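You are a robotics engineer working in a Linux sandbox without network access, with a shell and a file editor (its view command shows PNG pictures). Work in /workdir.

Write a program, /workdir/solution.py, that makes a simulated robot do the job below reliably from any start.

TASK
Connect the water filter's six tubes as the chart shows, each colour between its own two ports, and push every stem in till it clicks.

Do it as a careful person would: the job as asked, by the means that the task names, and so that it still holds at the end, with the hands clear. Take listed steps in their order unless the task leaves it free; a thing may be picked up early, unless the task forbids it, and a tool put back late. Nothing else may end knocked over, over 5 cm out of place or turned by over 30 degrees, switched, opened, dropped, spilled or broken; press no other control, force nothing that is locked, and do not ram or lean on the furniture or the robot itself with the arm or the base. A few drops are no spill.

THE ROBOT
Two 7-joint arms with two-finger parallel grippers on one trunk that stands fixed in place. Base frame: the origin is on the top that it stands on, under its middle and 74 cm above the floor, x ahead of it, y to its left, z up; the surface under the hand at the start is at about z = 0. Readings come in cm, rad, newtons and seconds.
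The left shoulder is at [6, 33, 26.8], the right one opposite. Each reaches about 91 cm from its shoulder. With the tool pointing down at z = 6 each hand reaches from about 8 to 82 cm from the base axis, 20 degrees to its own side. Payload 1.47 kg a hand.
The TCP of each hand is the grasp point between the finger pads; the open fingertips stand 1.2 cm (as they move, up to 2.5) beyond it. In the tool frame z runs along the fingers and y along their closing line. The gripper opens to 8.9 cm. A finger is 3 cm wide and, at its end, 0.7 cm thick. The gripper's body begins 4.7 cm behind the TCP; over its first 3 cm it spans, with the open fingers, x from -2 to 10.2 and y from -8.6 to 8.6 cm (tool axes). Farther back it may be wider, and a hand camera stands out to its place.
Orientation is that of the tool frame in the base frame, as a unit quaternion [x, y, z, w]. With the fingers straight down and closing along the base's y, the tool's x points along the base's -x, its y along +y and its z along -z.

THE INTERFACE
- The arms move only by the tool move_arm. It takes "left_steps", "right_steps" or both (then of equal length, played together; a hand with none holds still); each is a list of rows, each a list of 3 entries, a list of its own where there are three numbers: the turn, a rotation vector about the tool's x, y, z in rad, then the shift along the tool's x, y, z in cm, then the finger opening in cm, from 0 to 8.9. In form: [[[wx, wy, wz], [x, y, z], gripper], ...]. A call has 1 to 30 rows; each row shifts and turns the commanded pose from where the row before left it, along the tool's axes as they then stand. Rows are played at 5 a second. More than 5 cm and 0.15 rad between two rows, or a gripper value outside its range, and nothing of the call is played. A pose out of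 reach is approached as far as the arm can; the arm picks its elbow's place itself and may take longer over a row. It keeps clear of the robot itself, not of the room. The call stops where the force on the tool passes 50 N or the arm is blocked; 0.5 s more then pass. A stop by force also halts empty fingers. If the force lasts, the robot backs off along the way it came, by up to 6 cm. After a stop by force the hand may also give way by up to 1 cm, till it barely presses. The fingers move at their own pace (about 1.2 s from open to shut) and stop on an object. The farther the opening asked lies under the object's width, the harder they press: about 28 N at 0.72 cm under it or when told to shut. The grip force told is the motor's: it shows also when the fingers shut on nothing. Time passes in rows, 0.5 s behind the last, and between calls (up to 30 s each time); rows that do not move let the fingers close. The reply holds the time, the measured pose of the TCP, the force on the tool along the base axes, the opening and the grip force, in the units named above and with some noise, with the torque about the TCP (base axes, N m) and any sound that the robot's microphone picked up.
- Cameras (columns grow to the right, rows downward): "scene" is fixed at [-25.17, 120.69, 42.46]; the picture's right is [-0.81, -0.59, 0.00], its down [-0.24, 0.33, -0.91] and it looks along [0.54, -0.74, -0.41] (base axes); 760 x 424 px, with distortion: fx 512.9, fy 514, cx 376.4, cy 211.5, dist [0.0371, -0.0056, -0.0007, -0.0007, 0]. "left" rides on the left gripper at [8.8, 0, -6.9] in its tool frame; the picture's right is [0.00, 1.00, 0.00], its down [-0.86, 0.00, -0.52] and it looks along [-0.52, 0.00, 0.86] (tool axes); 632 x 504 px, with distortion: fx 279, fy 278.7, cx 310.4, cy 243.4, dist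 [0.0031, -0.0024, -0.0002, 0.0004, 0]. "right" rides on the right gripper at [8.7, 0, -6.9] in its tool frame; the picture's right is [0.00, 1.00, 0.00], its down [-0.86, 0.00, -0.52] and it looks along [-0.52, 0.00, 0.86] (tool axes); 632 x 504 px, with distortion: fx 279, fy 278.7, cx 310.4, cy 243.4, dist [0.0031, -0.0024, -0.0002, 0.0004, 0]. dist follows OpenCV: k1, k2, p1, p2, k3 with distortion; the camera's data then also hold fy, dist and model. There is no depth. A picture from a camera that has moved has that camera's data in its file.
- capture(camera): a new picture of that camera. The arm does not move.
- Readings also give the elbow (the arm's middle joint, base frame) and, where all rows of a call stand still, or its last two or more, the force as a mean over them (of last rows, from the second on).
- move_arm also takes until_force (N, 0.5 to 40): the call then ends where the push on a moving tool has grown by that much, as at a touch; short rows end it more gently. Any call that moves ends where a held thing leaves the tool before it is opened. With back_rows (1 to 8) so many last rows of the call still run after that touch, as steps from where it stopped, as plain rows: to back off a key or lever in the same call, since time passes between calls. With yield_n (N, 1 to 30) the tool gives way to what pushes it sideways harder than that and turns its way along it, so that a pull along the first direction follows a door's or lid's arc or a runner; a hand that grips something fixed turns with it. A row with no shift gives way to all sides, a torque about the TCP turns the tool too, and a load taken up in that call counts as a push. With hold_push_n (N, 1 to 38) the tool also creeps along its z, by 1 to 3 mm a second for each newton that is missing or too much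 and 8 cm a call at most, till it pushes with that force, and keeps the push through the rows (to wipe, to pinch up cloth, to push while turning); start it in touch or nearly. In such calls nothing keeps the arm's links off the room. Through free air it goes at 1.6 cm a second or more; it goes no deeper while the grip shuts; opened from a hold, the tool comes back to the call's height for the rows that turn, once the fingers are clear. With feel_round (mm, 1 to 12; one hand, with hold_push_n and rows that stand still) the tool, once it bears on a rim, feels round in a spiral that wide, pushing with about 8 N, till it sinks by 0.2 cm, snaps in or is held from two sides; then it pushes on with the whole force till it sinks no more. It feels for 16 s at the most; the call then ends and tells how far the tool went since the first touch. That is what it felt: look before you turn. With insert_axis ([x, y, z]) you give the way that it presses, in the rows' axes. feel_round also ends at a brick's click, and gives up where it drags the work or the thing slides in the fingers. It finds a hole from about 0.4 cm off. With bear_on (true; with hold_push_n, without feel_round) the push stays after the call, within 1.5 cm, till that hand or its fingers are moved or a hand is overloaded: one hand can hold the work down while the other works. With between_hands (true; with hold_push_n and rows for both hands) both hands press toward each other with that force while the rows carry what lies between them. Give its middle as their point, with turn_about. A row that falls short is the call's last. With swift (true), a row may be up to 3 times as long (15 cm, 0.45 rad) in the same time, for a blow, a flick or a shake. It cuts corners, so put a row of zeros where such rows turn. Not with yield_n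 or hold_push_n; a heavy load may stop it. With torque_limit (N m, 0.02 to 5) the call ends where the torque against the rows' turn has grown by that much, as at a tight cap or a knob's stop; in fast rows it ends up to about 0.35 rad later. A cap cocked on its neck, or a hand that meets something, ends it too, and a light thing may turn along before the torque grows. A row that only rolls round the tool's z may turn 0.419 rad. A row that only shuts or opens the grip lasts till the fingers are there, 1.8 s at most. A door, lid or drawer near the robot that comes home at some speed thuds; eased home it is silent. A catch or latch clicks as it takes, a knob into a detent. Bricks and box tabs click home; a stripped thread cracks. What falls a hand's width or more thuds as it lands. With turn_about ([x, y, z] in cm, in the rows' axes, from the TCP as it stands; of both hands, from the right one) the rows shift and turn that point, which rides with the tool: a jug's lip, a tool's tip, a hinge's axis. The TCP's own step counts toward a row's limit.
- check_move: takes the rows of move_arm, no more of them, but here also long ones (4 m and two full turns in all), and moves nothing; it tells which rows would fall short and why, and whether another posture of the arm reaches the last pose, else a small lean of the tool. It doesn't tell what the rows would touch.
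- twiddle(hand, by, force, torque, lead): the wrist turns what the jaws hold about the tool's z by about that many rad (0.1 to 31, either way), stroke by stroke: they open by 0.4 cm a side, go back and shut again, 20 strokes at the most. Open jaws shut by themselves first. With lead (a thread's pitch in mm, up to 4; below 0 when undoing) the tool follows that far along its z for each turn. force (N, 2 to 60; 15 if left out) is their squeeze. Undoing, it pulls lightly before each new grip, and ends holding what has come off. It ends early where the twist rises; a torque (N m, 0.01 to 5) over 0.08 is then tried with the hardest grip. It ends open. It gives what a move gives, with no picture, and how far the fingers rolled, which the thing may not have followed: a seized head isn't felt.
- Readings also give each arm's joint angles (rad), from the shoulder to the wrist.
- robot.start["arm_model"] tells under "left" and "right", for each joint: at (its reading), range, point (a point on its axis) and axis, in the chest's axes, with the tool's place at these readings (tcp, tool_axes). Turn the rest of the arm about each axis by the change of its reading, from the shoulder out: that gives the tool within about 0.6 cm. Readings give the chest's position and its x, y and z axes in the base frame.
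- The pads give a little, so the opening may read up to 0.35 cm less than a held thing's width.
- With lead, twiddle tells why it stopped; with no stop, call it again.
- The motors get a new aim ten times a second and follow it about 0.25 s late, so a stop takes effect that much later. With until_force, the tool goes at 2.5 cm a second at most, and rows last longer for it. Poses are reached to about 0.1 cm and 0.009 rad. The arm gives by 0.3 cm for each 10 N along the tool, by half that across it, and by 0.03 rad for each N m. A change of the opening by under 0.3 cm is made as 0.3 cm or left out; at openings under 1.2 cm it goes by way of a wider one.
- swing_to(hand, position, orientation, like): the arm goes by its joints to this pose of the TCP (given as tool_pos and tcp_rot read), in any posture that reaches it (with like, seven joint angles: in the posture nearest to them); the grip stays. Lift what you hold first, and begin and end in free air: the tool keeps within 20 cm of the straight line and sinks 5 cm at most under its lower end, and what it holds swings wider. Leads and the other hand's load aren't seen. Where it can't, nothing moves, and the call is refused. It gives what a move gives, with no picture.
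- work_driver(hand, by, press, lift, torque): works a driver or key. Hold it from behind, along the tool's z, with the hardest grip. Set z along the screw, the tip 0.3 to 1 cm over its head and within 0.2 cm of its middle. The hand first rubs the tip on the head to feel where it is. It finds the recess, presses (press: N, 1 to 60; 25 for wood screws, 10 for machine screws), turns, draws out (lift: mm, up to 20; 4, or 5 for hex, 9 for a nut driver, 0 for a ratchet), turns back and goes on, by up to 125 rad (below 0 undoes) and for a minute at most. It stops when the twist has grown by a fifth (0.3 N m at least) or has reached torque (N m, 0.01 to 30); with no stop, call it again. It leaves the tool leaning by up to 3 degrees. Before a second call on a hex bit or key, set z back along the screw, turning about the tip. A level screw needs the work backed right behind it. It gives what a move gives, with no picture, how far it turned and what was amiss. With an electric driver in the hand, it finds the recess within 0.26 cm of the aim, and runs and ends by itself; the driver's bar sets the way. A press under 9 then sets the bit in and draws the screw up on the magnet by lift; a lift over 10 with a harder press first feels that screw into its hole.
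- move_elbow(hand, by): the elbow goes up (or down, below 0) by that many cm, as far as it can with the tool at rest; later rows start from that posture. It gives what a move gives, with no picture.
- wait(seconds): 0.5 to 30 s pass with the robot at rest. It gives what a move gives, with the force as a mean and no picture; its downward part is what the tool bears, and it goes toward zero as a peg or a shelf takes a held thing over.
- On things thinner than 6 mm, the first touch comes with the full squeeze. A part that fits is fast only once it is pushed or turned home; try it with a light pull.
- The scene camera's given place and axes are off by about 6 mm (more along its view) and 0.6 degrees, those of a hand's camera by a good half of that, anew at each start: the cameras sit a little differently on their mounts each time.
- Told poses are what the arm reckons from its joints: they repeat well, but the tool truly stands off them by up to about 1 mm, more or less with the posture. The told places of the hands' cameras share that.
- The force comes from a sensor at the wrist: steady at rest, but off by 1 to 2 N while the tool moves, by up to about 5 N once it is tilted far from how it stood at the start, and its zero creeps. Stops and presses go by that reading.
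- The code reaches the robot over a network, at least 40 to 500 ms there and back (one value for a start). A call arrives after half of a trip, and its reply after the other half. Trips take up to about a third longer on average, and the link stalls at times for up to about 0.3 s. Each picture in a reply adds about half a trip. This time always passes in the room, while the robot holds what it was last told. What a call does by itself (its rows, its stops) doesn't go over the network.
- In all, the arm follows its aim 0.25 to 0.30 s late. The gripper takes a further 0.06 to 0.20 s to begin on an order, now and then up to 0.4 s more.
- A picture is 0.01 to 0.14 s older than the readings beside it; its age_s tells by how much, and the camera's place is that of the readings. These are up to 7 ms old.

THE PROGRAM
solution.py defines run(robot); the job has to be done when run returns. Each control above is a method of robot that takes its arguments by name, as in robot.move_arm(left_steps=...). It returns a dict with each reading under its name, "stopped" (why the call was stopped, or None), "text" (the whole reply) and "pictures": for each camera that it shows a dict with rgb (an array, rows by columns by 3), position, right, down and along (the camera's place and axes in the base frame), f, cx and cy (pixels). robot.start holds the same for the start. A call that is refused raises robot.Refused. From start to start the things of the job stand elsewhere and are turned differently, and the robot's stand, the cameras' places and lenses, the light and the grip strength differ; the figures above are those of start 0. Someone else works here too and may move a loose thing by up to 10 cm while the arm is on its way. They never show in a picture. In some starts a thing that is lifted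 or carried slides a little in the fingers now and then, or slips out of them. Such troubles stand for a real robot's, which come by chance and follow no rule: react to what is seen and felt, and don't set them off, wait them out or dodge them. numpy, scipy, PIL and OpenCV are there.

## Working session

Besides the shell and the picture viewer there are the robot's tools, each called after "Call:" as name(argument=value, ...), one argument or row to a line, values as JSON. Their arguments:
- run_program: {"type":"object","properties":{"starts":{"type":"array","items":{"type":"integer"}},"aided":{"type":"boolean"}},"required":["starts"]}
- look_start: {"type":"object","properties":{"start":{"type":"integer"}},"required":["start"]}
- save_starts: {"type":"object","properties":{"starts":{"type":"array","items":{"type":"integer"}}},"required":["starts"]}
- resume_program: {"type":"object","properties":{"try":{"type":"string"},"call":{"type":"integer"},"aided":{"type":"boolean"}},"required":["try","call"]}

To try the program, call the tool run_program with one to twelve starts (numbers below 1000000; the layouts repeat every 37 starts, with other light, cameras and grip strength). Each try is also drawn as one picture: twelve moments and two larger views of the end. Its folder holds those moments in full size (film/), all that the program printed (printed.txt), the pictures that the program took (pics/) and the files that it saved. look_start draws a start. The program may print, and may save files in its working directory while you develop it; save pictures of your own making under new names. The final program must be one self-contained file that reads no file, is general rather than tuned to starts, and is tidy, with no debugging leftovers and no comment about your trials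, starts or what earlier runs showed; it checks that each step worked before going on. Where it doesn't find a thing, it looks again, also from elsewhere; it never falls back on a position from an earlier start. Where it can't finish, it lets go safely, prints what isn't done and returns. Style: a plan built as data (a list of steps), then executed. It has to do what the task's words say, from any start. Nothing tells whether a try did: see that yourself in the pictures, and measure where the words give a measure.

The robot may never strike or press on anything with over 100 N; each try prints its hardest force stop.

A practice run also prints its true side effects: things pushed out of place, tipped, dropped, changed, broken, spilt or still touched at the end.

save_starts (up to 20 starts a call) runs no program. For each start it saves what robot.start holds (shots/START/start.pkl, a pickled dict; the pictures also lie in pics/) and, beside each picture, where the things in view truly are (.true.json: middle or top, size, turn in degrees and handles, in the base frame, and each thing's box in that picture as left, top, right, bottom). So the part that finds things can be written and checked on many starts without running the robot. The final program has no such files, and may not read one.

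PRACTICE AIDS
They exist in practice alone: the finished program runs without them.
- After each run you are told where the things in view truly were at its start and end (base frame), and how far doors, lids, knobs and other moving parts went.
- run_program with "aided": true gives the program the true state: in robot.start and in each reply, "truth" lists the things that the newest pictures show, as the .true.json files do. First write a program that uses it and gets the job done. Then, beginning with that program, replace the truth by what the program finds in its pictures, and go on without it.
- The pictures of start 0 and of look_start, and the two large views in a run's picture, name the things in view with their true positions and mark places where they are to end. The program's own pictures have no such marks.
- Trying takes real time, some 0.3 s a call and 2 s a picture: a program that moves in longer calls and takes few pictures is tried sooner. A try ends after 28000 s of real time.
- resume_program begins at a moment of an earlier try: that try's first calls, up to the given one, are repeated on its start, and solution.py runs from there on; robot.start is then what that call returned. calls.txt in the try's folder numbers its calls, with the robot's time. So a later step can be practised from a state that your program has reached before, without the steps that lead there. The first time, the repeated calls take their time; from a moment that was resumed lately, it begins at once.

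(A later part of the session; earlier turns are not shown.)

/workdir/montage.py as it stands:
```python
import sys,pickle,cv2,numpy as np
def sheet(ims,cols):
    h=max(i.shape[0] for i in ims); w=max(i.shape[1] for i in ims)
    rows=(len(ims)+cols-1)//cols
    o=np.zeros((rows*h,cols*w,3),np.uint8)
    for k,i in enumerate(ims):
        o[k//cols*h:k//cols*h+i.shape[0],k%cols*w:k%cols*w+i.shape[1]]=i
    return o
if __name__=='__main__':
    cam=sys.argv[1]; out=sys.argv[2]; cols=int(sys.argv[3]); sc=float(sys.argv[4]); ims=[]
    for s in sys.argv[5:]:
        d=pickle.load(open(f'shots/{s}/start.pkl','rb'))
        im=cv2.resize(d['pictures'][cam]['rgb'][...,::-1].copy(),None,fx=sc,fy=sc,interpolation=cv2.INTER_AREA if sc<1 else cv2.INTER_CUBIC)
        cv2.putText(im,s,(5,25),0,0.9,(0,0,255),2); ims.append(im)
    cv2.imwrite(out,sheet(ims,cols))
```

View /workdir/v/a.png

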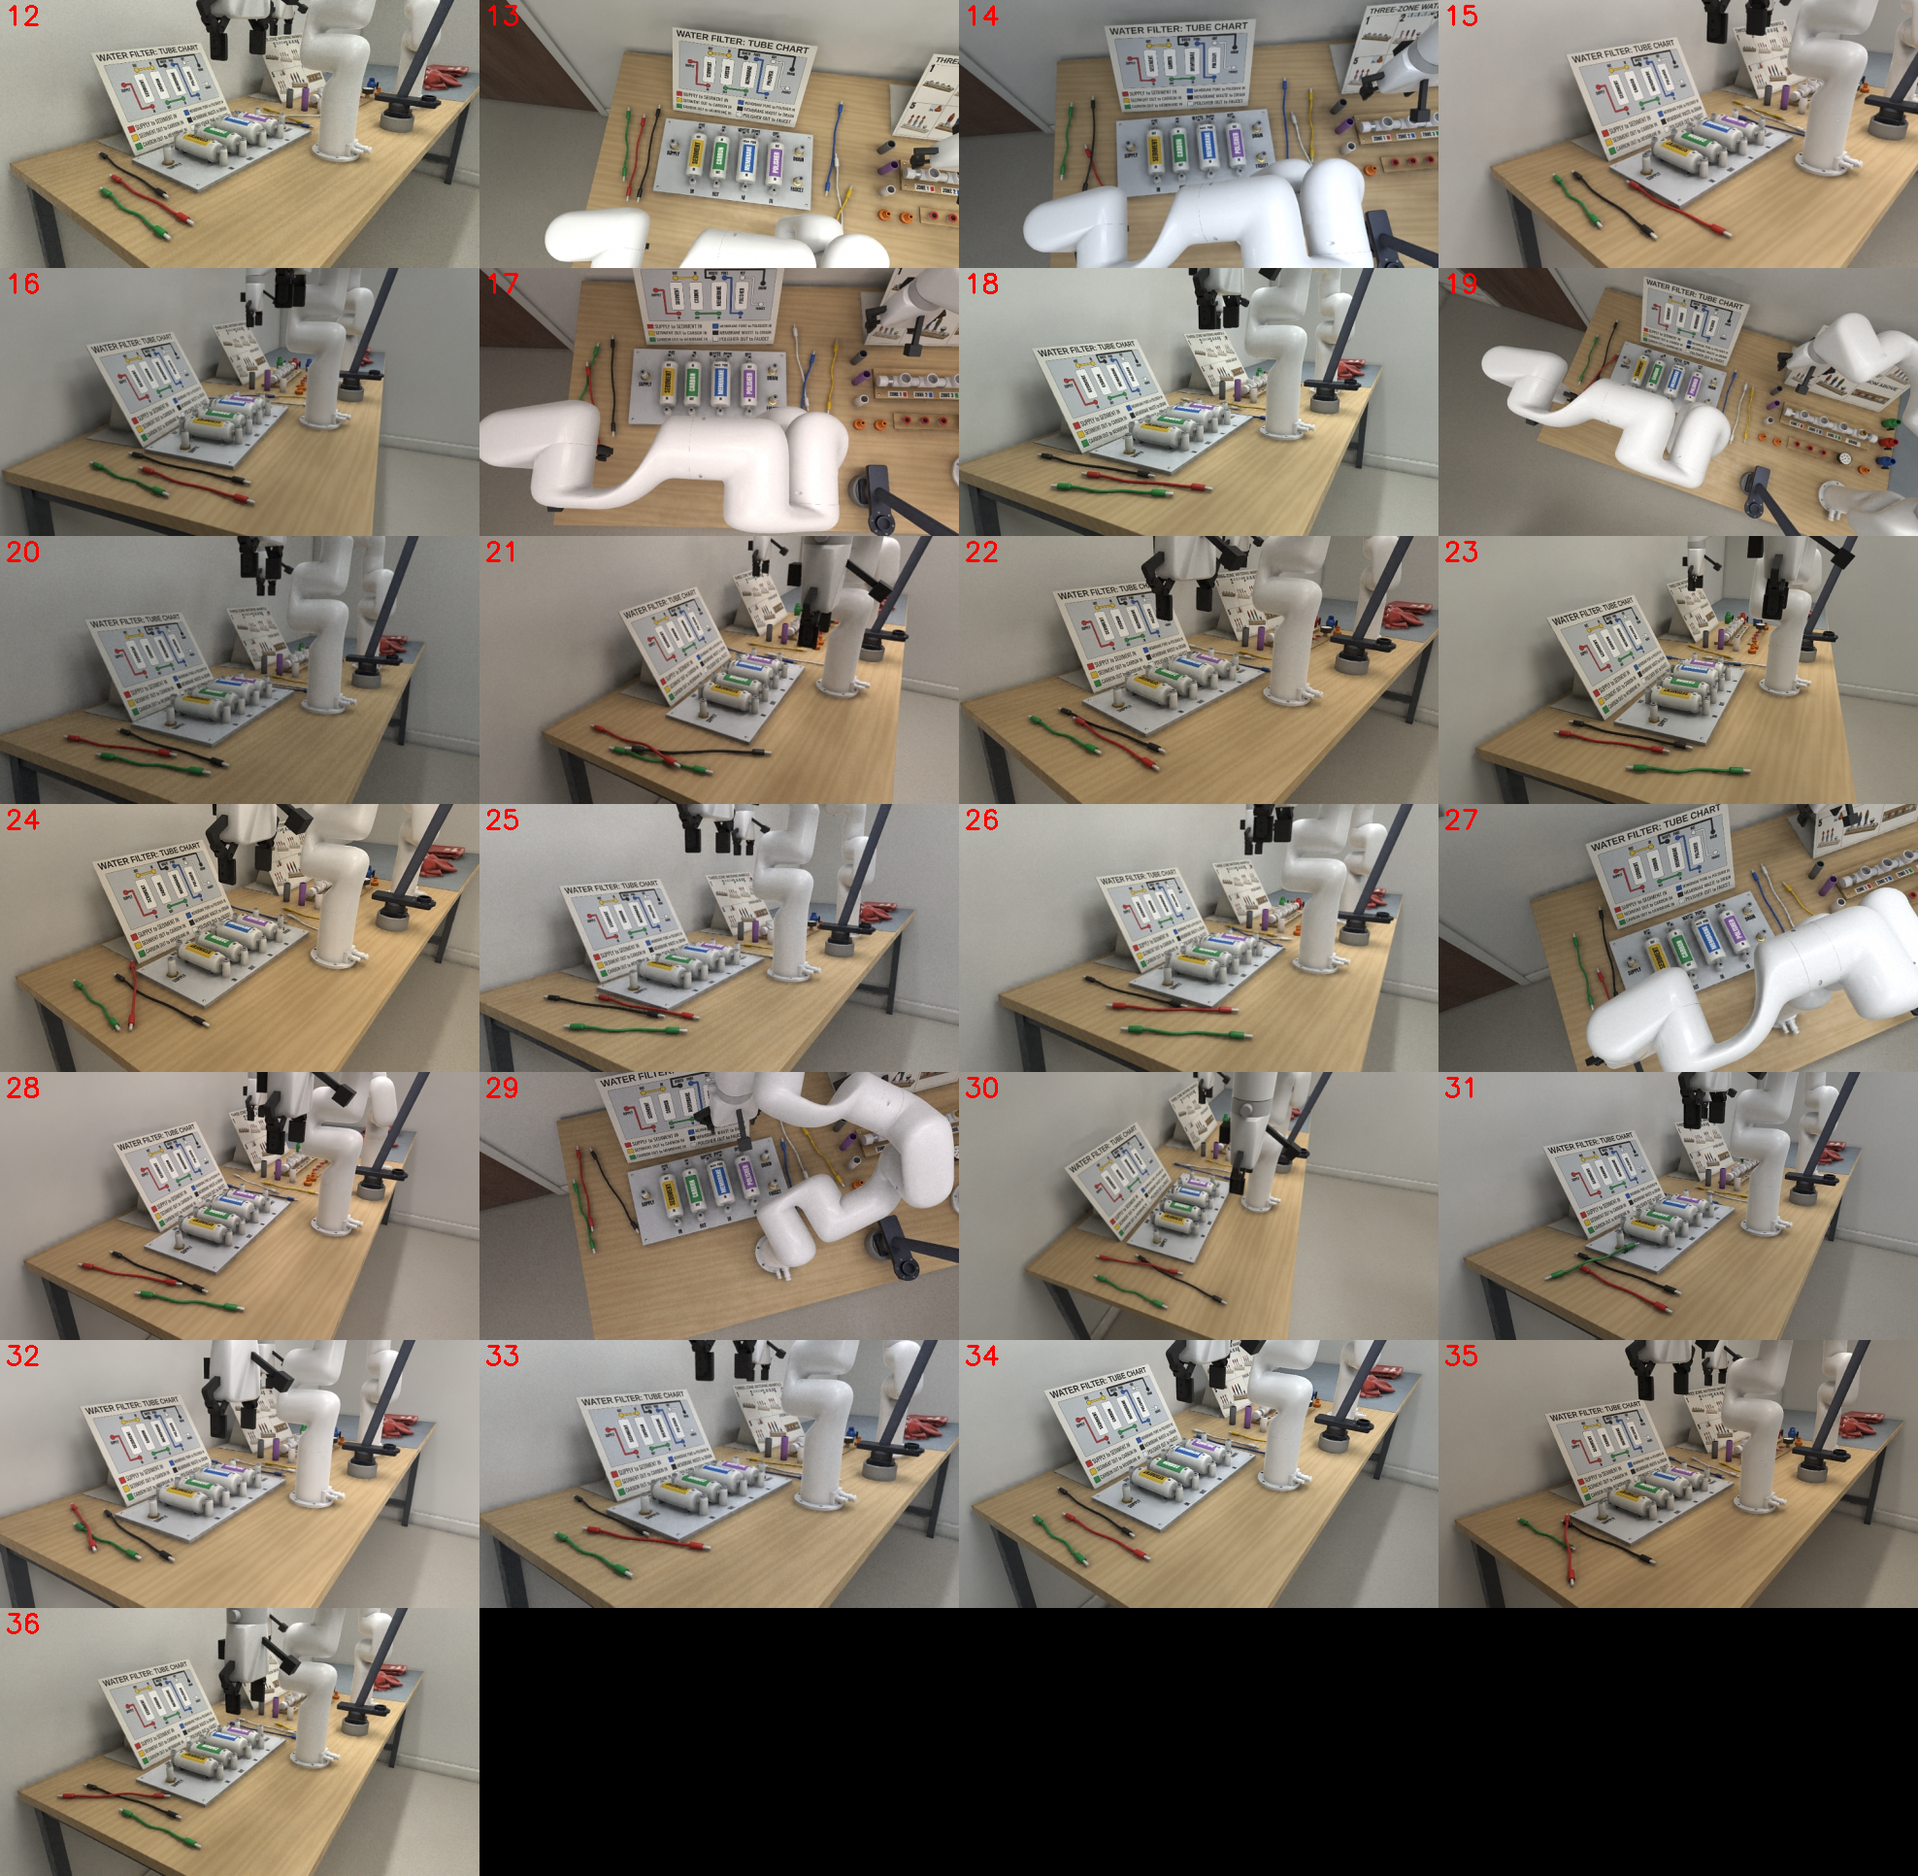

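View /workdir/v/b.png

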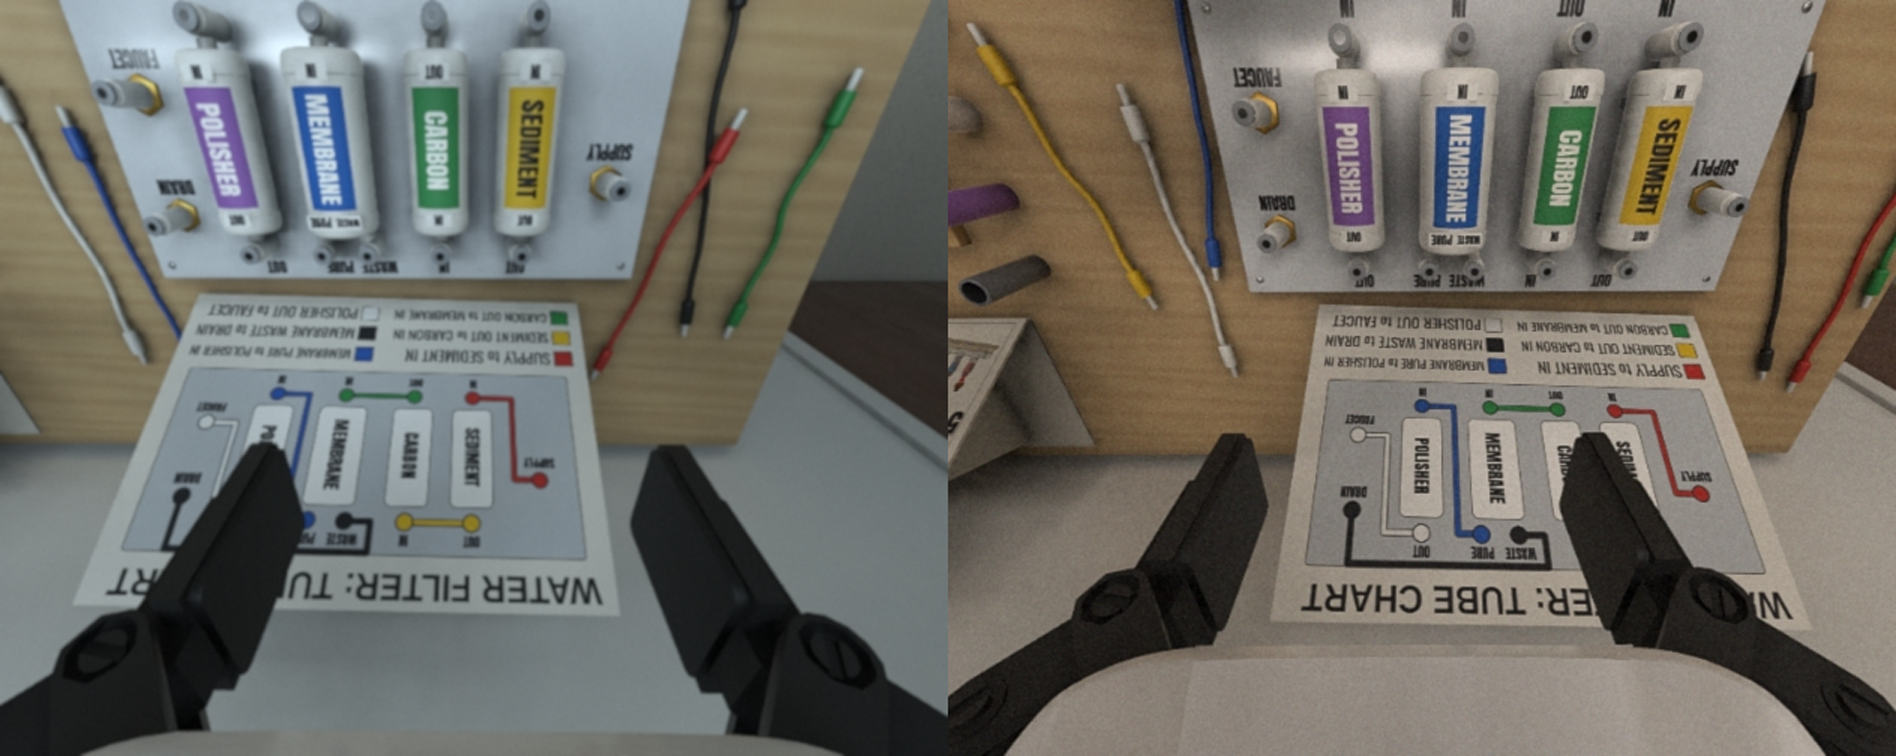

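```bash
cd /workdir; mkdir -p dev; cat > dev/base.py <<'E'
import numpy as np, cv2, pickle, time
from scipy.spatial.transform import Rotation as Rot
UP=np.array([0,0,1.])
def unit(v):
    v=np.asarray(v,float); return v/np.linalg.norm(v)
def pose(R,p):
    T=np.eye(4); T[:3,:3]=R; T[:3,3]=p; return T
def rv(v): return Rot.from_rotvec(v).as_matrix()
def tool(r,h='left'):
    return pose(Rot.from_quat(r[h+'_tcp_rot']).as_matrix(), r[h+'_tool_pos'])
CAM=pose(np.array([[0,1,0],[-0.8565,0,-0.5163],[-0.5163,0,0.8565]]).T,[8.8,0,-6.9])
def look(eye,at,down):
    z=unit(np.subtract(at,eye)); x=unit(np.cross(down,z)); y=np.cross(z,x)
    return pose(np.array([x,y,z]).T,eye)@np.linalg.inv(CAM)
def rows(A,B,g,ds=4.5,dr=0.14):
    w=Rot.from_matrix(A[:3,:3].T@B[:3,:3]).as_rotvec(); d=B[:3,3]-A[:3,3]
    n=max(1,int(np.ceil(max(np.linalg.norm(d)/ds,np.linalg.norm(w)/dr))))
    return [[(w/n).tolist(),((A[:3,:3]@rv(w*k/n)).T@d/n).tolist(),g] for k in range(n)]
class Dev:
    def __init__(s,robot):
        s.r=robot; s.last=robot.start; s.log=[]; s.g={'left':8.9,'right':8.9}
    def T(s,h='left'): return tool(s.last,h)
    def call(s,name,**k):
        t=time.time(); r=getattr(s.r,name)(**k)
        if 'left_tool_pos' in r: s.last=r
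        s.log.append((name,k,r)); return r
    def go(s,B,h='left',g=None,ds=4.5,dr=0.14,fix=1,**k):
        if g is not None: s.g[h]=g
        for it in range(1+fix):
            R=rows(s.T(h),B,s.g[h],ds,dr)
            for i in range(0,len(R),30):
                r=s.call('move_arm',**{h+'_steps':R[i:i+30]},**k)
                if r['stopped']: print('STOP',r['stopped']); return r
            E=np.linalg.inv(B)@s.T(h); e=np.linalg.norm(E[:3,3]); a=np.linalg.norm(Rot.from_matrix(E[:3,:3]).as_rotvec())
            print('go',h,np.round(B[:3,3],1),'err %.2f %.3f'%(e,a),r[h+'_joint angles'],'F',r[h+'_wrist_force'],'w',r[h+'_width'])
            if e<0.2 and a<0.015: break
        return r
    def cap(s,c='left'): return s.call('capture',camera=c)
    def save(s): pickle.dump(s.log,open('log.pkl','wb'))
E
cat > dev/e1.py <<'E'
def run(robot):
    d=Dev(robot)
    print([m for m in dir(robot) if not m.startswith('_')])
    try:
        r=d.go(look([20,70,45],[30,65,0],[1,0,0])); print(r['text'], list(r.keys()), list(r.get('pictures',{}).keys()))
        r=d.cap(); print(r['text'],list(r.keys()))
        for eye,at in [([22,48,40],[27,48,0]),([20,60,26],[26,60,0]),([20,48,26],[26,48,0]),([20,36,26],[26,36,0]),([30,36,28],[36,36,0]),([30,48,28],[36,48,0]),([30,60,28],[36,60,0]),([22,60,30],[42,50,0]),([20,18,45],[28,18,0])]:
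            d.go(look(eye,at,[1,0,0])); d.cap()
        print(robot.check_move(left_steps=[[[0,0,0],[0,0,-5],8.9]]))
    finally:
        d.save()
E
cat dev/base.py dev/e1.py > solution.py
```

```text
(no output)
```

Call:
run_program(
  starts=[0],
  aided=true,
)

```text
start 0: the program ran to its end; ended at 20 s after 21 calls; force stops 0; side effects: none; picture: runs/003_start0/film.png
truly, at the start (base frame, cm): red tube middle [19.7, 83.1, 0.4]; red stem plug middle [7.2, 85.2, 0.7], turned 80.0 degrees; red stem plug middle [32.3, 81.0, 0.7], turned 80.0 degrees; yellow tube middle [31.5, 7.1, 0.5]; yellow stem plug middle [20.8, 7.0, 0.7], turned 90.0 degrees; yellow stem plug middle [42.2, 7.1, 0.7], turned 90.0 degrees; green tube middle [30.4, 84.6, 0.5]; green stem plug middle [19.8, 84.1, 0.7], turned 93.0 degrees; green stem plug middle [41.1, 85.2, 0.7], turned 93.0 degrees; blue tube middle [39.8, 19.1, 0.4]; blue stem plug middle [25.1, 18.5, 0.7], turned 92.0 degrees; blue stem plug middle [54.4, 19.6, 0.7], turned 92.0 degrees; black tube middle [32.7, 77.4, 0.4]; black stem plug middle [18.3, 80.4, 0.7], turned 79.0 degrees; black stem plug middle [47.1, 74.5, 0.7], turned 79.0 degrees; white tube middle [22.5, 15.8, 0.4]
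truly, at the end (base frame, cm): red tube middle [19.7, 83.1, 0.4]; red stem plug middle [7.2, 85.2, 0.7], turned 80.0 degrees; red stem plug middle [32.3, 81.0, 0.7], turned 80.0 degrees; yellow tube middle [31.5, 7.1, 0.5]; yellow stem plug middle [20.8, 7.0, 0.7], turned 90.0 degrees; yellow stem plug middle [42.2, 7.1, 0.7], turned 90.0 degrees; green tube middle [30.4, 84.6, 0.5]; green stem plug middle [19.8, 84.1, 0.7], turned 93.0 degrees; green stem plug middle [41.1, 85.2, 0.7], turned 93.0 degrees; blue tube middle [39.8, 19.1, 0.4]; blue stem plug middle [25.1, 18.5, 0.7], turned 92.0 degrees; blue stem plug middle [54.4, 19.6, 0.7], turned 92.0 degrees; black tube middle [32.7, 77.4, 0.4]; black stem plug middle [18.3, 80.4, 0.7], turned 79.0 degrees; black stem plug middle [47.1, 74.5, 0.7], turned 79.0 degrees; white tube middle [22.5, 15.8, 0.4]
2, -0.1] w 8.87
go left [25.7 18.  35.4] err 0.14 0.012 [-1.037, -1.061, 0.791, 2.047, 0.567, 2.239, 2.759] F [0.1, 0.1, 0.2] w 8.87
{'stopped': None, 'text': 'every row is in reach', 'every row is in reach': '', 'truth': [{'name': 'red tube', 'centre': [19.7, 83.1, 0.4], 'corners': [[9.2, 84.9, 0.7], [30.3, 81.3, 0.7], [30.3, 81.3, 0.7], [9.2, 84.9, 0.7]], 'top_z': 0.7}, {'name': 'red stem plug', 'centre': [7.2, 85.2, 0.7], 'size': [1.4, 1.4, 4.4], 'yaw': 80.0, 'tilt': 90, 'foot_top_z': [0.0, 1.4]}, {'name': 'red stem plug', 'centre': [32.3, 81.0, 0.7], 'size': [1.4, 1.4, 4.4], 'yaw': 80.0, 'tilt': 90, 'foot_top_z': [0.0, 1.4]}, {'name': 'yellow tube', 'centre': [31.5, 7.1, 0.5], 'corners': [[22.8, 7.0, 0.7], [22.8, 7.0, 0.7], [40.2, 7.1, 0.7], [40.2, 7.1, 0.7]], 'top_z': 0.7}, {'name': 'yellow stem plug', 'centre': [20.8, 7.0, 0.7], 'size': [1.4, 1.4, 4.4], 'yaw': 90.0, 'tilt': 90, 'foot_top_z': [0.0, 1.4]},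 {'name': 'yellow stem plug', 'centre': [42.2, 7.1, 0.7], 'size': [1.4, 1.4, 4.4], 'yaw': 90.0, 'tilt': 90, 'foot_top_z': [0.0, 1.4]}, {'name': 'green tube', 'centre': [30.4, 84.6, 0.5], 'corners': [[21.8, 84.2, 0.7], [21.8, 84.2, 0.7], [39.1, 85.1, 0.7], [39.1, 85.1, 0.7]], 'top_z': 0.7}, {'name': 'green stem plug', 'centre': [19.8, 84.1, 0.7], 'size': [1.4, 1.4, 4.4], 'yaw': 93.0, 'tilt': 90, 'foot_top_z': [0.0, 1.4]}, {'name': 'green stem plug', 'centre': [41.1, 85.2, 0.7], 'size': [1.4, 1.4, 4.4], 'yaw': 93.0, 'tilt': 90, 'foot_top_z': [0.0, 1.4]}, {'name': 'blue tube', 'centre': [39.8, 19.1, 0.4], 'corners': [[27.1, 18.6, 0.7], [27.1, 18.6, 0.7], [52.4, 19.5, 0.7], [52.4, 19.5, 0.7]], 'top_z': 0.7}, {'name': 'blue stem plug', 'centre': [25.1, 18.5, 0.7], 'size': [1.4, 1.4, 4.4], 'yaw': 92.0, 'tilt': 90, 'foot_top_z': [0.0, 1.4]}, {'name': 'blue stem plug', 'centre': [54.4, 19.6, 0.7], 'size': [1.4, 1.4, 4.4], 'yaw': 92.0, 'tilt': 90, 'foot_top_z': [0.0, 1.4]}, {'name': 'black tube', 'centre': [32.7, 77.4, 0.4], 'corners': [[20.3, 80.0, 0.7], [45.2, 74.9, 0.7], [45.2, 74.9, 0.7], [20.3, 80.0, 0.7]], 'top_z': 0.7}, {'name': 'black stem plug', 'centre': [18.3, 80.4, 0.7], 'size': [1.4, 1.4, 4.4], 'yaw': 79.0, 'tilt': 90, 'foot_top_z': [0.0, 1.4]}, {'name': 'black stem plug', 'centre': [47.1, 74.5, 0.7], 'size': [1.4, 1.4, 4.4], 'yaw': 79.0, 'tilt': 90, 'foot_top_z': [0.0, 1.4]}, {'name': 'white tube', 'centre': [22.5, 15.8, 0.4], 'corners': [[12.0, 17.7, 0.7], [33.1, 13.8, 0.7], [33.1, 13.8, 0.7], [12.0, 17.7, 0.7]], 'top_z': 0.7}], 'pictures': {}}
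```

```bash
cd /workdir; ls runs/003_start0 runs/003_start0/*/; head -c 3500 runs/003_start0/printed.txt; cat runs/003_start0/calls.txt | cut -c1-200 | head -8
```

```text
runs/003_start0:
calls.txt
film
film.png
log.pkl
pics
printed.txt
solution.py

runs/003_start0/film/:
00_0s.png
01_0s.png
02_6s.png
03_6s.png
04_6s.png
05_12s.png
06_12s.png
07_19s.png
08_19s.png
09_19s.png
10_20s.png
11_20s.png

runs/003_start0/pics/:
000_left.json
000_left.png
000_right.json
000_right.png
000_scene.json
000_scene.png
002_left.json
002_left.png
004_left.json
004_left.png
007_left.json
007_left.png
009_left.json
009_left.png
011_left.json
011_left.png
013_left.json
013_left.png
016_left.json
016_left.png
018_left.json
018_left.png
020_left.json
020_left.png
023_left.json
023_left.png
['Refused', 'start']
go left [26.1 69.  35.7] err 0.10 0.004 [-1.237, 0.014, 0.307, 1.637, -0.204, 1.775, 2.182] F [0.2, 0.3, -0.1] w 8.87
clock: 1.7
left_tool_pos: [26.19, 68.92, 35.77]
left_tcp_rot: [0.008, 0.985, -0.055, -0.163]
left_wrist_force: [0.2, 0.3, -0.1]
left_moment: [-0.05, 0.03, 0.0]
left_width: 8.87
left_grip_force: 0.1
left_joint angles: [-1.237, 0.014, 0.307, 1.637, -0.204, 1.775, 2.182]
left_elbow: [9.3, 37.6, 56.01]
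right_tool_pos: [46.26, 1.66, 32.06]
right_tcp_rot: [-0.001, 1.0, -0.001, 0.0]
right_wrist_force: [0.1, 0.1, 0.1]
right_moment: [-0.01, 0.0, 0.0]
right_width: 8.87
right_grip_force: 0.1
right_joint angles: [0.559, 0.185, 0.173, 1.552, -0.033, 1.408, -2.409]
right_elbow: [14.39, -26.68, 54.69]
left joints allow a turn about the tool's z of: [5.236, -0.873]
chest position: [-0.01, 0.01, 26.8]
chest axes: [[1.0, -0.0001, 0.0], [0.0001, 1.0, 0.0], [0.0, 0.0, 1.0]] ['stopped', 'text', 'clock', 'left_tool_pos', 'left_tcp_rot', 'left_wrist_force', 'left_moment', 'left_width', 'left_grip_force', 'left_joint angles', 'left_elbow', 'right_tool_pos', 'right_tcp_rot', 'right_wrist_force', 'right_moment', 'right_width', 'right_grip_force', 'right_joint angles', 'right_elbow', "left joints allow a turn about the tool's z of", 'chest position', 'chest axes', 'truth', 'pictures'] []
taken ['stopped', 'text', 'taken', 'truth', 'pictures']
go left [27.2 48.  30.1] err 0.14 0.004 [-1.091, -0.52, 0.513, 2.241, -0.012, 1.695, 2.459] F [0.2, 0.1, -0.1] w 8.87
go left [26.2 60.  16.7] err 0.07 0.006 [-1.213, -0.211, 0.408, 2.416, -0.155, 1.143, 2.4] F [0.2, -0.1, 0.0] w 8.87
go left [26.2 48.  16.7] err 0.06 0.009 [-1.042, -0.531, 0.511, 2.639, 0.065, 1.234, 2.491] F [0.1, 0.2, 0.0] w 8.87
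go left [26.2 36.  16.7] err 0.10 0.003 [-0.794, -0.749, 0.634, 2.714, 0.305, 1.396, 2.674] F [0.1, 0.1, 0.1] w 8.87
go left [36.1 36.  18.6] err 0.10 0.006 [-0.953, -0.351, 0.808, 2.377, 0.187, 1.351, 2.854] F [0.0, 0.0, -0.1] w 8.87
go left [36.1 48.  18.6] err 0.11 0.005 [-1.091, -0.201, 0.679, 2.307, -0.012, 1.29, 2.709] F [0.1, 0.1, 0.0] w 8.87
go left [36.1 60.  18.6] err 0.08 0.007 [-1.18, 0.047, 0.562, 2.096, -0.225, 1.288, 2.616] F [0.0, 0.0, -0.2] w 8.87
go left [30.9 57.9 23.6] err 0.04 0.005 [-1.367, -0.225, 0.41, 2.211, 0.29, 1.403, 2.087] F [0.0, 0.2, -0.1] w 8.87
go left [25.7 18.  35.4] err 0.14 0.012 [-1.037, -1.061, 0.791, 2.047, 0.567, 2.239, 2.759] F [0.1, 0.1, 0.2] w 8.87
{'stopped': None, 'text': 'every row is in reach', 'every row is in reach': '', 'truth': [{'name': 'red tube', 'centre': [19.7, 83.1, 0.4], 'corners': [[9.2, 84.9, 0.7], [30.3, 81.3, 0.7], [30.3, 81.3, 0.7], [9.2, 84.9, 0.7]], 'top_z': 0.7}, {'name': 'red stem plug', 'centre': [7.2, 85.2, 0.7], 'size': [1.4, 1.4, 4.4], 'yaw': 80.0, 'tilt': 90, 'foot_top_z': [0.0, 1.4]}, {'name': 'red stem plug', 'centre': [32.3, 81.0, 0.7], 'size': [1.4, 1.4, 4.4], 'yaw': 80.0, 'tilt': 90, 'foot_top_z': [0.0, 1.4]}, {'name': 'yellow tube', 'centre': [31.5, 7.1, 0.5], 'corners': [[22.8, 7.0, 0.7], [22.8, 7.0, 0.7], [40.2, 7.1, 0.7], [40.2, 7.1, 0.7]], 'top_z': 0.7}, {'name': 'yellow stem plug', 'centre': [20.8, 7.0, 0.7], 'size': [1.4, 1.4, 4.4], 'yaw': 90.0, 'tilt': 90, 'foot_top_z': [0.0, 1.4]}, {'name': 'yellow stem plug', 'centre': [42.2, 7.1, 0.7], 'size': [1.4, 1.4, 4.4], 'yaw': 90.0, 'tilt': 90, 'foot_top_z': [0.0, 1.4]}, {'name': 'green tube', 'centre': [30.4, 84.6, 0.5], 'corners': [[21.8, 84.2, 0.7], [21.8, 84.2, 0.7], [39.1, 85.1, 0.7], [39.1, 85.1, 0.7]], 'top_1 1.7 s move_arm
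2 1.8 s capture
3 3.7 s move_arm
4 3.8 s capture
5 5.5 s move_arm
6 5.6 s capture
7 7.0 s move_arm
8 7.1 s capture
```

```bash
cd /workdir; cat > sh.py <<'E'
#!/usr/bin/env python3
# sh.py out cols scale files... (file[:x0,y0,x1,y1])
import sys,cv2,os
from montage import sheet
out,cols,sc=sys.argv[1],int(sys.argv[2]),float(sys.argv[3]); ims=[]
for f in sys.argv[4:]:
    f,*c=f.split(':'); im=cv2.imread(f)
    if c: x0,y0,x1,y1=map(int,c[0].split(',')); im=im[y0:y1,x0:x1]
    im=cv2.resize(im,None,fx=sc,fy=sc,interpolation=cv2.INTER_AREA if sc<1 else cv2.INTER_CUBIC)
    cv2.putText(im,os.path.basename(f)[:-4],(3,14),0,0.5,(0,0,255),1); ims.append(im)
cv2.imwrite(out,sheet(ims,cols))
E
P=runs/003_start0/pics; python3 sh.py v/a.png 3 1 $P/002_left.png $P/004_left.png $P/009_left.png $P/016_left.png $P/020_left.png $P/023_left.png
```

```text
(no output)
```

View /workdir/v/a.png

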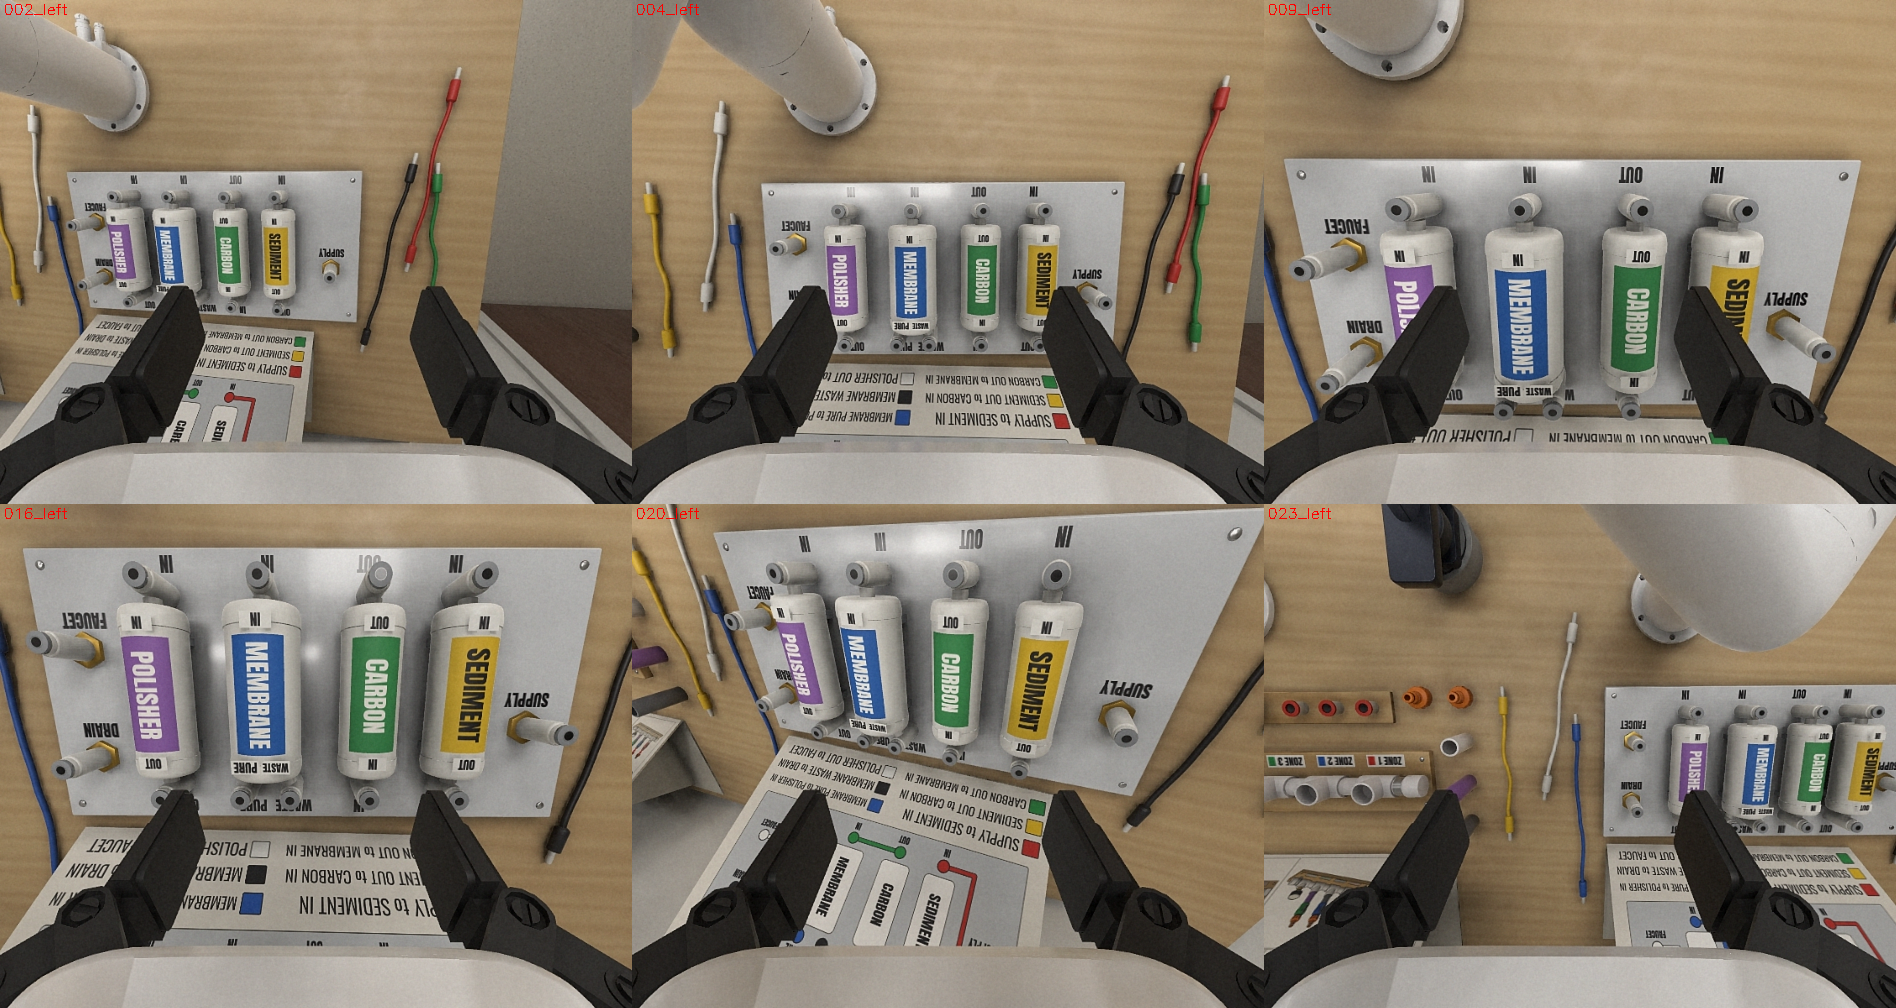

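```bash
cd /workdir; cat > an.py <<'E'
import numpy as np, cv2, json, pickle, glob, os
np.set_printoptions(precision=2,suppress=True,linewidth=200)
class Pic:
    def __init__(s,f):
        if isinstance(f,str):
            d=json.load(open(f[:-4]+'.json')); s.rgb=cv2.imread(f)[...,::-1].copy(); s.name=os.path.basename(f)
        else: d=f; s.rgb=d['rgb']
        s.p=np.array(d['position'],float); s.R=np.array([d['right'],d['down'],d['along']],float).T
        s.K=np.array([[d['f'],0,d['cx']],[0,d['fy'],d['cy']],[0,0,1.]]); s.D=np.array(d['dist'],float)
    def proj(s,X):
        X=(np.atleast_2d(X)-s.p)@s.R
        return cv2.projectPoints(X,np.zeros(3),np.zeros(3),s.K,s.D)[0][:,0]
    def ray(s,uv):
        n=cv2.undistortPoints(np.array(uv,float).reshape(-1,1,2),s.K,s.D)[:,0]
        d=np.c_[n,np.ones(len(n))]@s.R.T; return d/np.linalg.norm(d,axis=1)[:,None]
    def onz(s,uv,z):
        d=s.ray(uv); return s.p+d*((z-s.p[2])/d[:,2])[:,None]
def tri(obs):
    A=np.zeros((3,3));b=np.zeros(3)
    for p,uv in obs:
        d=p.ray(uv)[0]; M=np.eye(3)-np.outer(d,d); A+=M; b+=M@p.p
    X=np.linalg.solve(A,b); return X,[np.linalg.norm(p.proj(X)[0]-uv) for p,uv in obs]
E
cat > t1.py <<'E'
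from an import *
P={int(os.path.basename(f)[:3]):Pic(f) for f in sorted(glob.glob('runs/003_start0/pics/*left.png'))}
a=dict(sup=((1824-1264,353),(1302-1264+530,735-504)),)
o9=dict(sup=(1824,353),sedin=(1745,209),carout=(1642,210),memin=(1520,210),polin=(1397,210),fau=(1299,271),drain=(1327,386),pure=(1503,412),waste=(1553,412),carin=(1630,413))
o16=dict(sup=(568,735),sedin=(486,574),carout=(380,574),memin=(257,574),polin=(133,574),fau=(36,642),drain=(60,769),pure=(241,800),waste=(290,800),carin=(369,801))
def blob(p,uv,r):
    g=cv2.cvtColor(p.rgb,cv2.COLOR_RGB2GRAY).astype(float); 
    for _ in range(4):
        x,y=np.round(uv).astype(int)
        if not(r<x<630-r and r<y<440-r): return None
        yy,xx=np.mgrid[y-r:y+r+1,x-r:x+r+1]; w=g[yy,xx]; m=np.hypot(xx-uv[0],yy-uv[1])<=r
        lo,hi=w[m].min(),np.percentile(w[m],70)
        if hi-lo<25 or hi<70: return None
        k=np.clip(hi-(hi-lo)*.3-w,0,(hi-lo)*.5)*m; uv=np.array([(k*xx).sum(),(k*yy).sum()])/k.sum()
    return uv
X0={k:tri([(P[9],np.subtract(o9[k],(1264,0))),(P[16],np.subtract(o16[k],(0,504)))])[0] for k in o9}
X0['sedout']=P[16].onz([(459,801-504)],X0['carin'][2])[0]; X0['polout']=P[16].onz([(160,800-504)],X0['carin'][2])[0]
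for k,X in X0.items():
    for it in range(2):
        obs=[]
        for i,p in P.items():
            if i==0: continue
            uv=p.proj(X)[0]; b=blob(p,uv,max(3,int(0.62*279/((X-p.p)@p.R[:,2]))))
            if b is not None and np.linalg.norm(b-uv)<3: obs.append((p,b))
        X,e=tri(obs)
    print(k,X,np.array(e))
p=P[16]
print('board corners',p.onz([(23,548-504),(601,548-504),(550,817-504),(72,815-504)],1.0))
print('screws',p.onz([(40,565-504),(584,565-504),(540,804-504),(82,803-504)],1.0))
print(tri([(P[16],(584,565-504)),(P[9],(1843-1264,176)),(P[4],(1114-632,192)),(P[2],(353,180))]))
print('chart bottom',tri([(P[16],(86,827-504)),(P[23],(1607-1264,844-504)),(P[2],(95,315))]),tri([(P[16],(531,829-504)),(P[20],(1050-632,790-504)),(P[2],(307,331))]))
s=Pic('shots/0/pics/000_scene.png'); r=Pic('shots/0/pics/000_right.png')
print('chart top right', tri([(s,(331,48)),(r,(583,409))]))
print('robot base',P[4].onz([(830-632,136),(875-632,90)],0.5))
print('table edge', r.onz([(350,277)],0), P[2].onz([(520,0),(480,305),(470,440)],0))
print('pegs',tri([(r,(294,20)),(P[23],(1466-1264,782-504))]), P[23].onz([(1450-1264,748-504)],4),P[23].onz([(1460-1264,697-504)],1), r.onz([(297,111)],7), 'other chart', r.onz([(273,153),(281,268)],0))
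print('pole',P[23].onz([(1450-1264,590-504)],0))
E
python3 t1.py; python3 sh.py v/a.png 2 3 runs/003_start0/pics/016_left.png:0,30,320,330 runs/003_start0/pics/016_left.png:312,30,632,380
```

```text
sup [33.67 68.36  6.12] [0.28 0.62 0.47 0.18 0.42 1.8 ]
sedin [22.09 60.41  6.1 ] [0.55 0.16 0.22 1.01 1.19 1.07]
carout [22.08 52.94  6.05] [0.54 0.24 0.27 0.82 0.8  0.68 1.29 1.02]
memin [22.12 44.15  6.02] [0.36 0.31 1.1  0.81 1.17 0.24 0.99 2.11 0.74]
polin [22.12 35.36  6.01] [0.57 0.22 0.78 1.17 1.03 0.28 2.3  0.47]
fau [26.71 27.48  5.97] [0.31 0.39 0.93 1.15 0.48 1.94 0.3 ]
drain [36.7  27.47  5.98] [0.32 0.79 0.67 0.85 0.52 1.09 0.38]
pure [39.28 42.03  6.03] [0.15 0.51 0.38 0.35 0.35 0.38 0.55]
waste [39.23 46.25  6.15] [0.09 0.99 0.54 0.75 0.39 0.47]
carin [39.24 52.93  6.14] [0.23 0.07 0.8  0.79 0.53 0.56 0.41 0.53 0.95]
sedout [39.22 60.4   6.19] [0.37 0.32 0.64 0.86 0.48 0.88 0.32 1.1  1.08]
polout [39.32 35.32  5.96] [0.16 0.05 0.51 0.36 0.63 0.07 0.64]
board corners [[18.39 23.35  1.  ]
 [18.29 72.73  1.  ]
 [43.17 72.97  1.  ]
 [43.08 23.13  1.  ]]
screws [[19.7  24.55  1.  ]
 [19.61 71.54  1.  ]
 [41.72 71.66  1.  ]
 [41.73 24.41  1.  ]]
(array([19.61, 71.59,  0.93]), [np.float64(0.44822985081411065), np.float64(0.4758736669440401), np.float64(0.18388484617607256), np.float64(0.3524948988651312)])
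chart bottom (array([44.76, 23.83,  0.68]), [np.float64(2.361927959536186), np.float64(0.11540445528366224), np.float64(1.1872954266514788)]) (array([40.72, 64.67,  7.62]), [np.float64(10.243316022424212), np.float64(17.106125865386538), np.float64(7.213845829447516)])
chart top right (array([59.77, 22.96, 27.12]), [np.float64(0.16542314472793615), np.float64(0.7474596604141542)])
robot base [[12.01 32.79  0.5 ]
 [ 6.14 39.09  0.5 ]]
table edge [[68.01  8.73  0.  ]] [[-3.2  92.35  0.  ]
 [39.5  92.73  0.  ]
 [65.93 94.29  0.  ]]
pegs (array([32.92,  0.34,  1.53]), [np.float64(5.803922907374346), np.float64(3.5114884356831793)]) [[27.2  -0.21  4.  ]] [[19.75  0.66  1.  ]] [[40.77  0.28  7.  ]] other chart [[46.69 -3.42  0.  ]
 [66.1  -3.33  0.  ]]
pole [[4.17 0.01 0.  ]]
```

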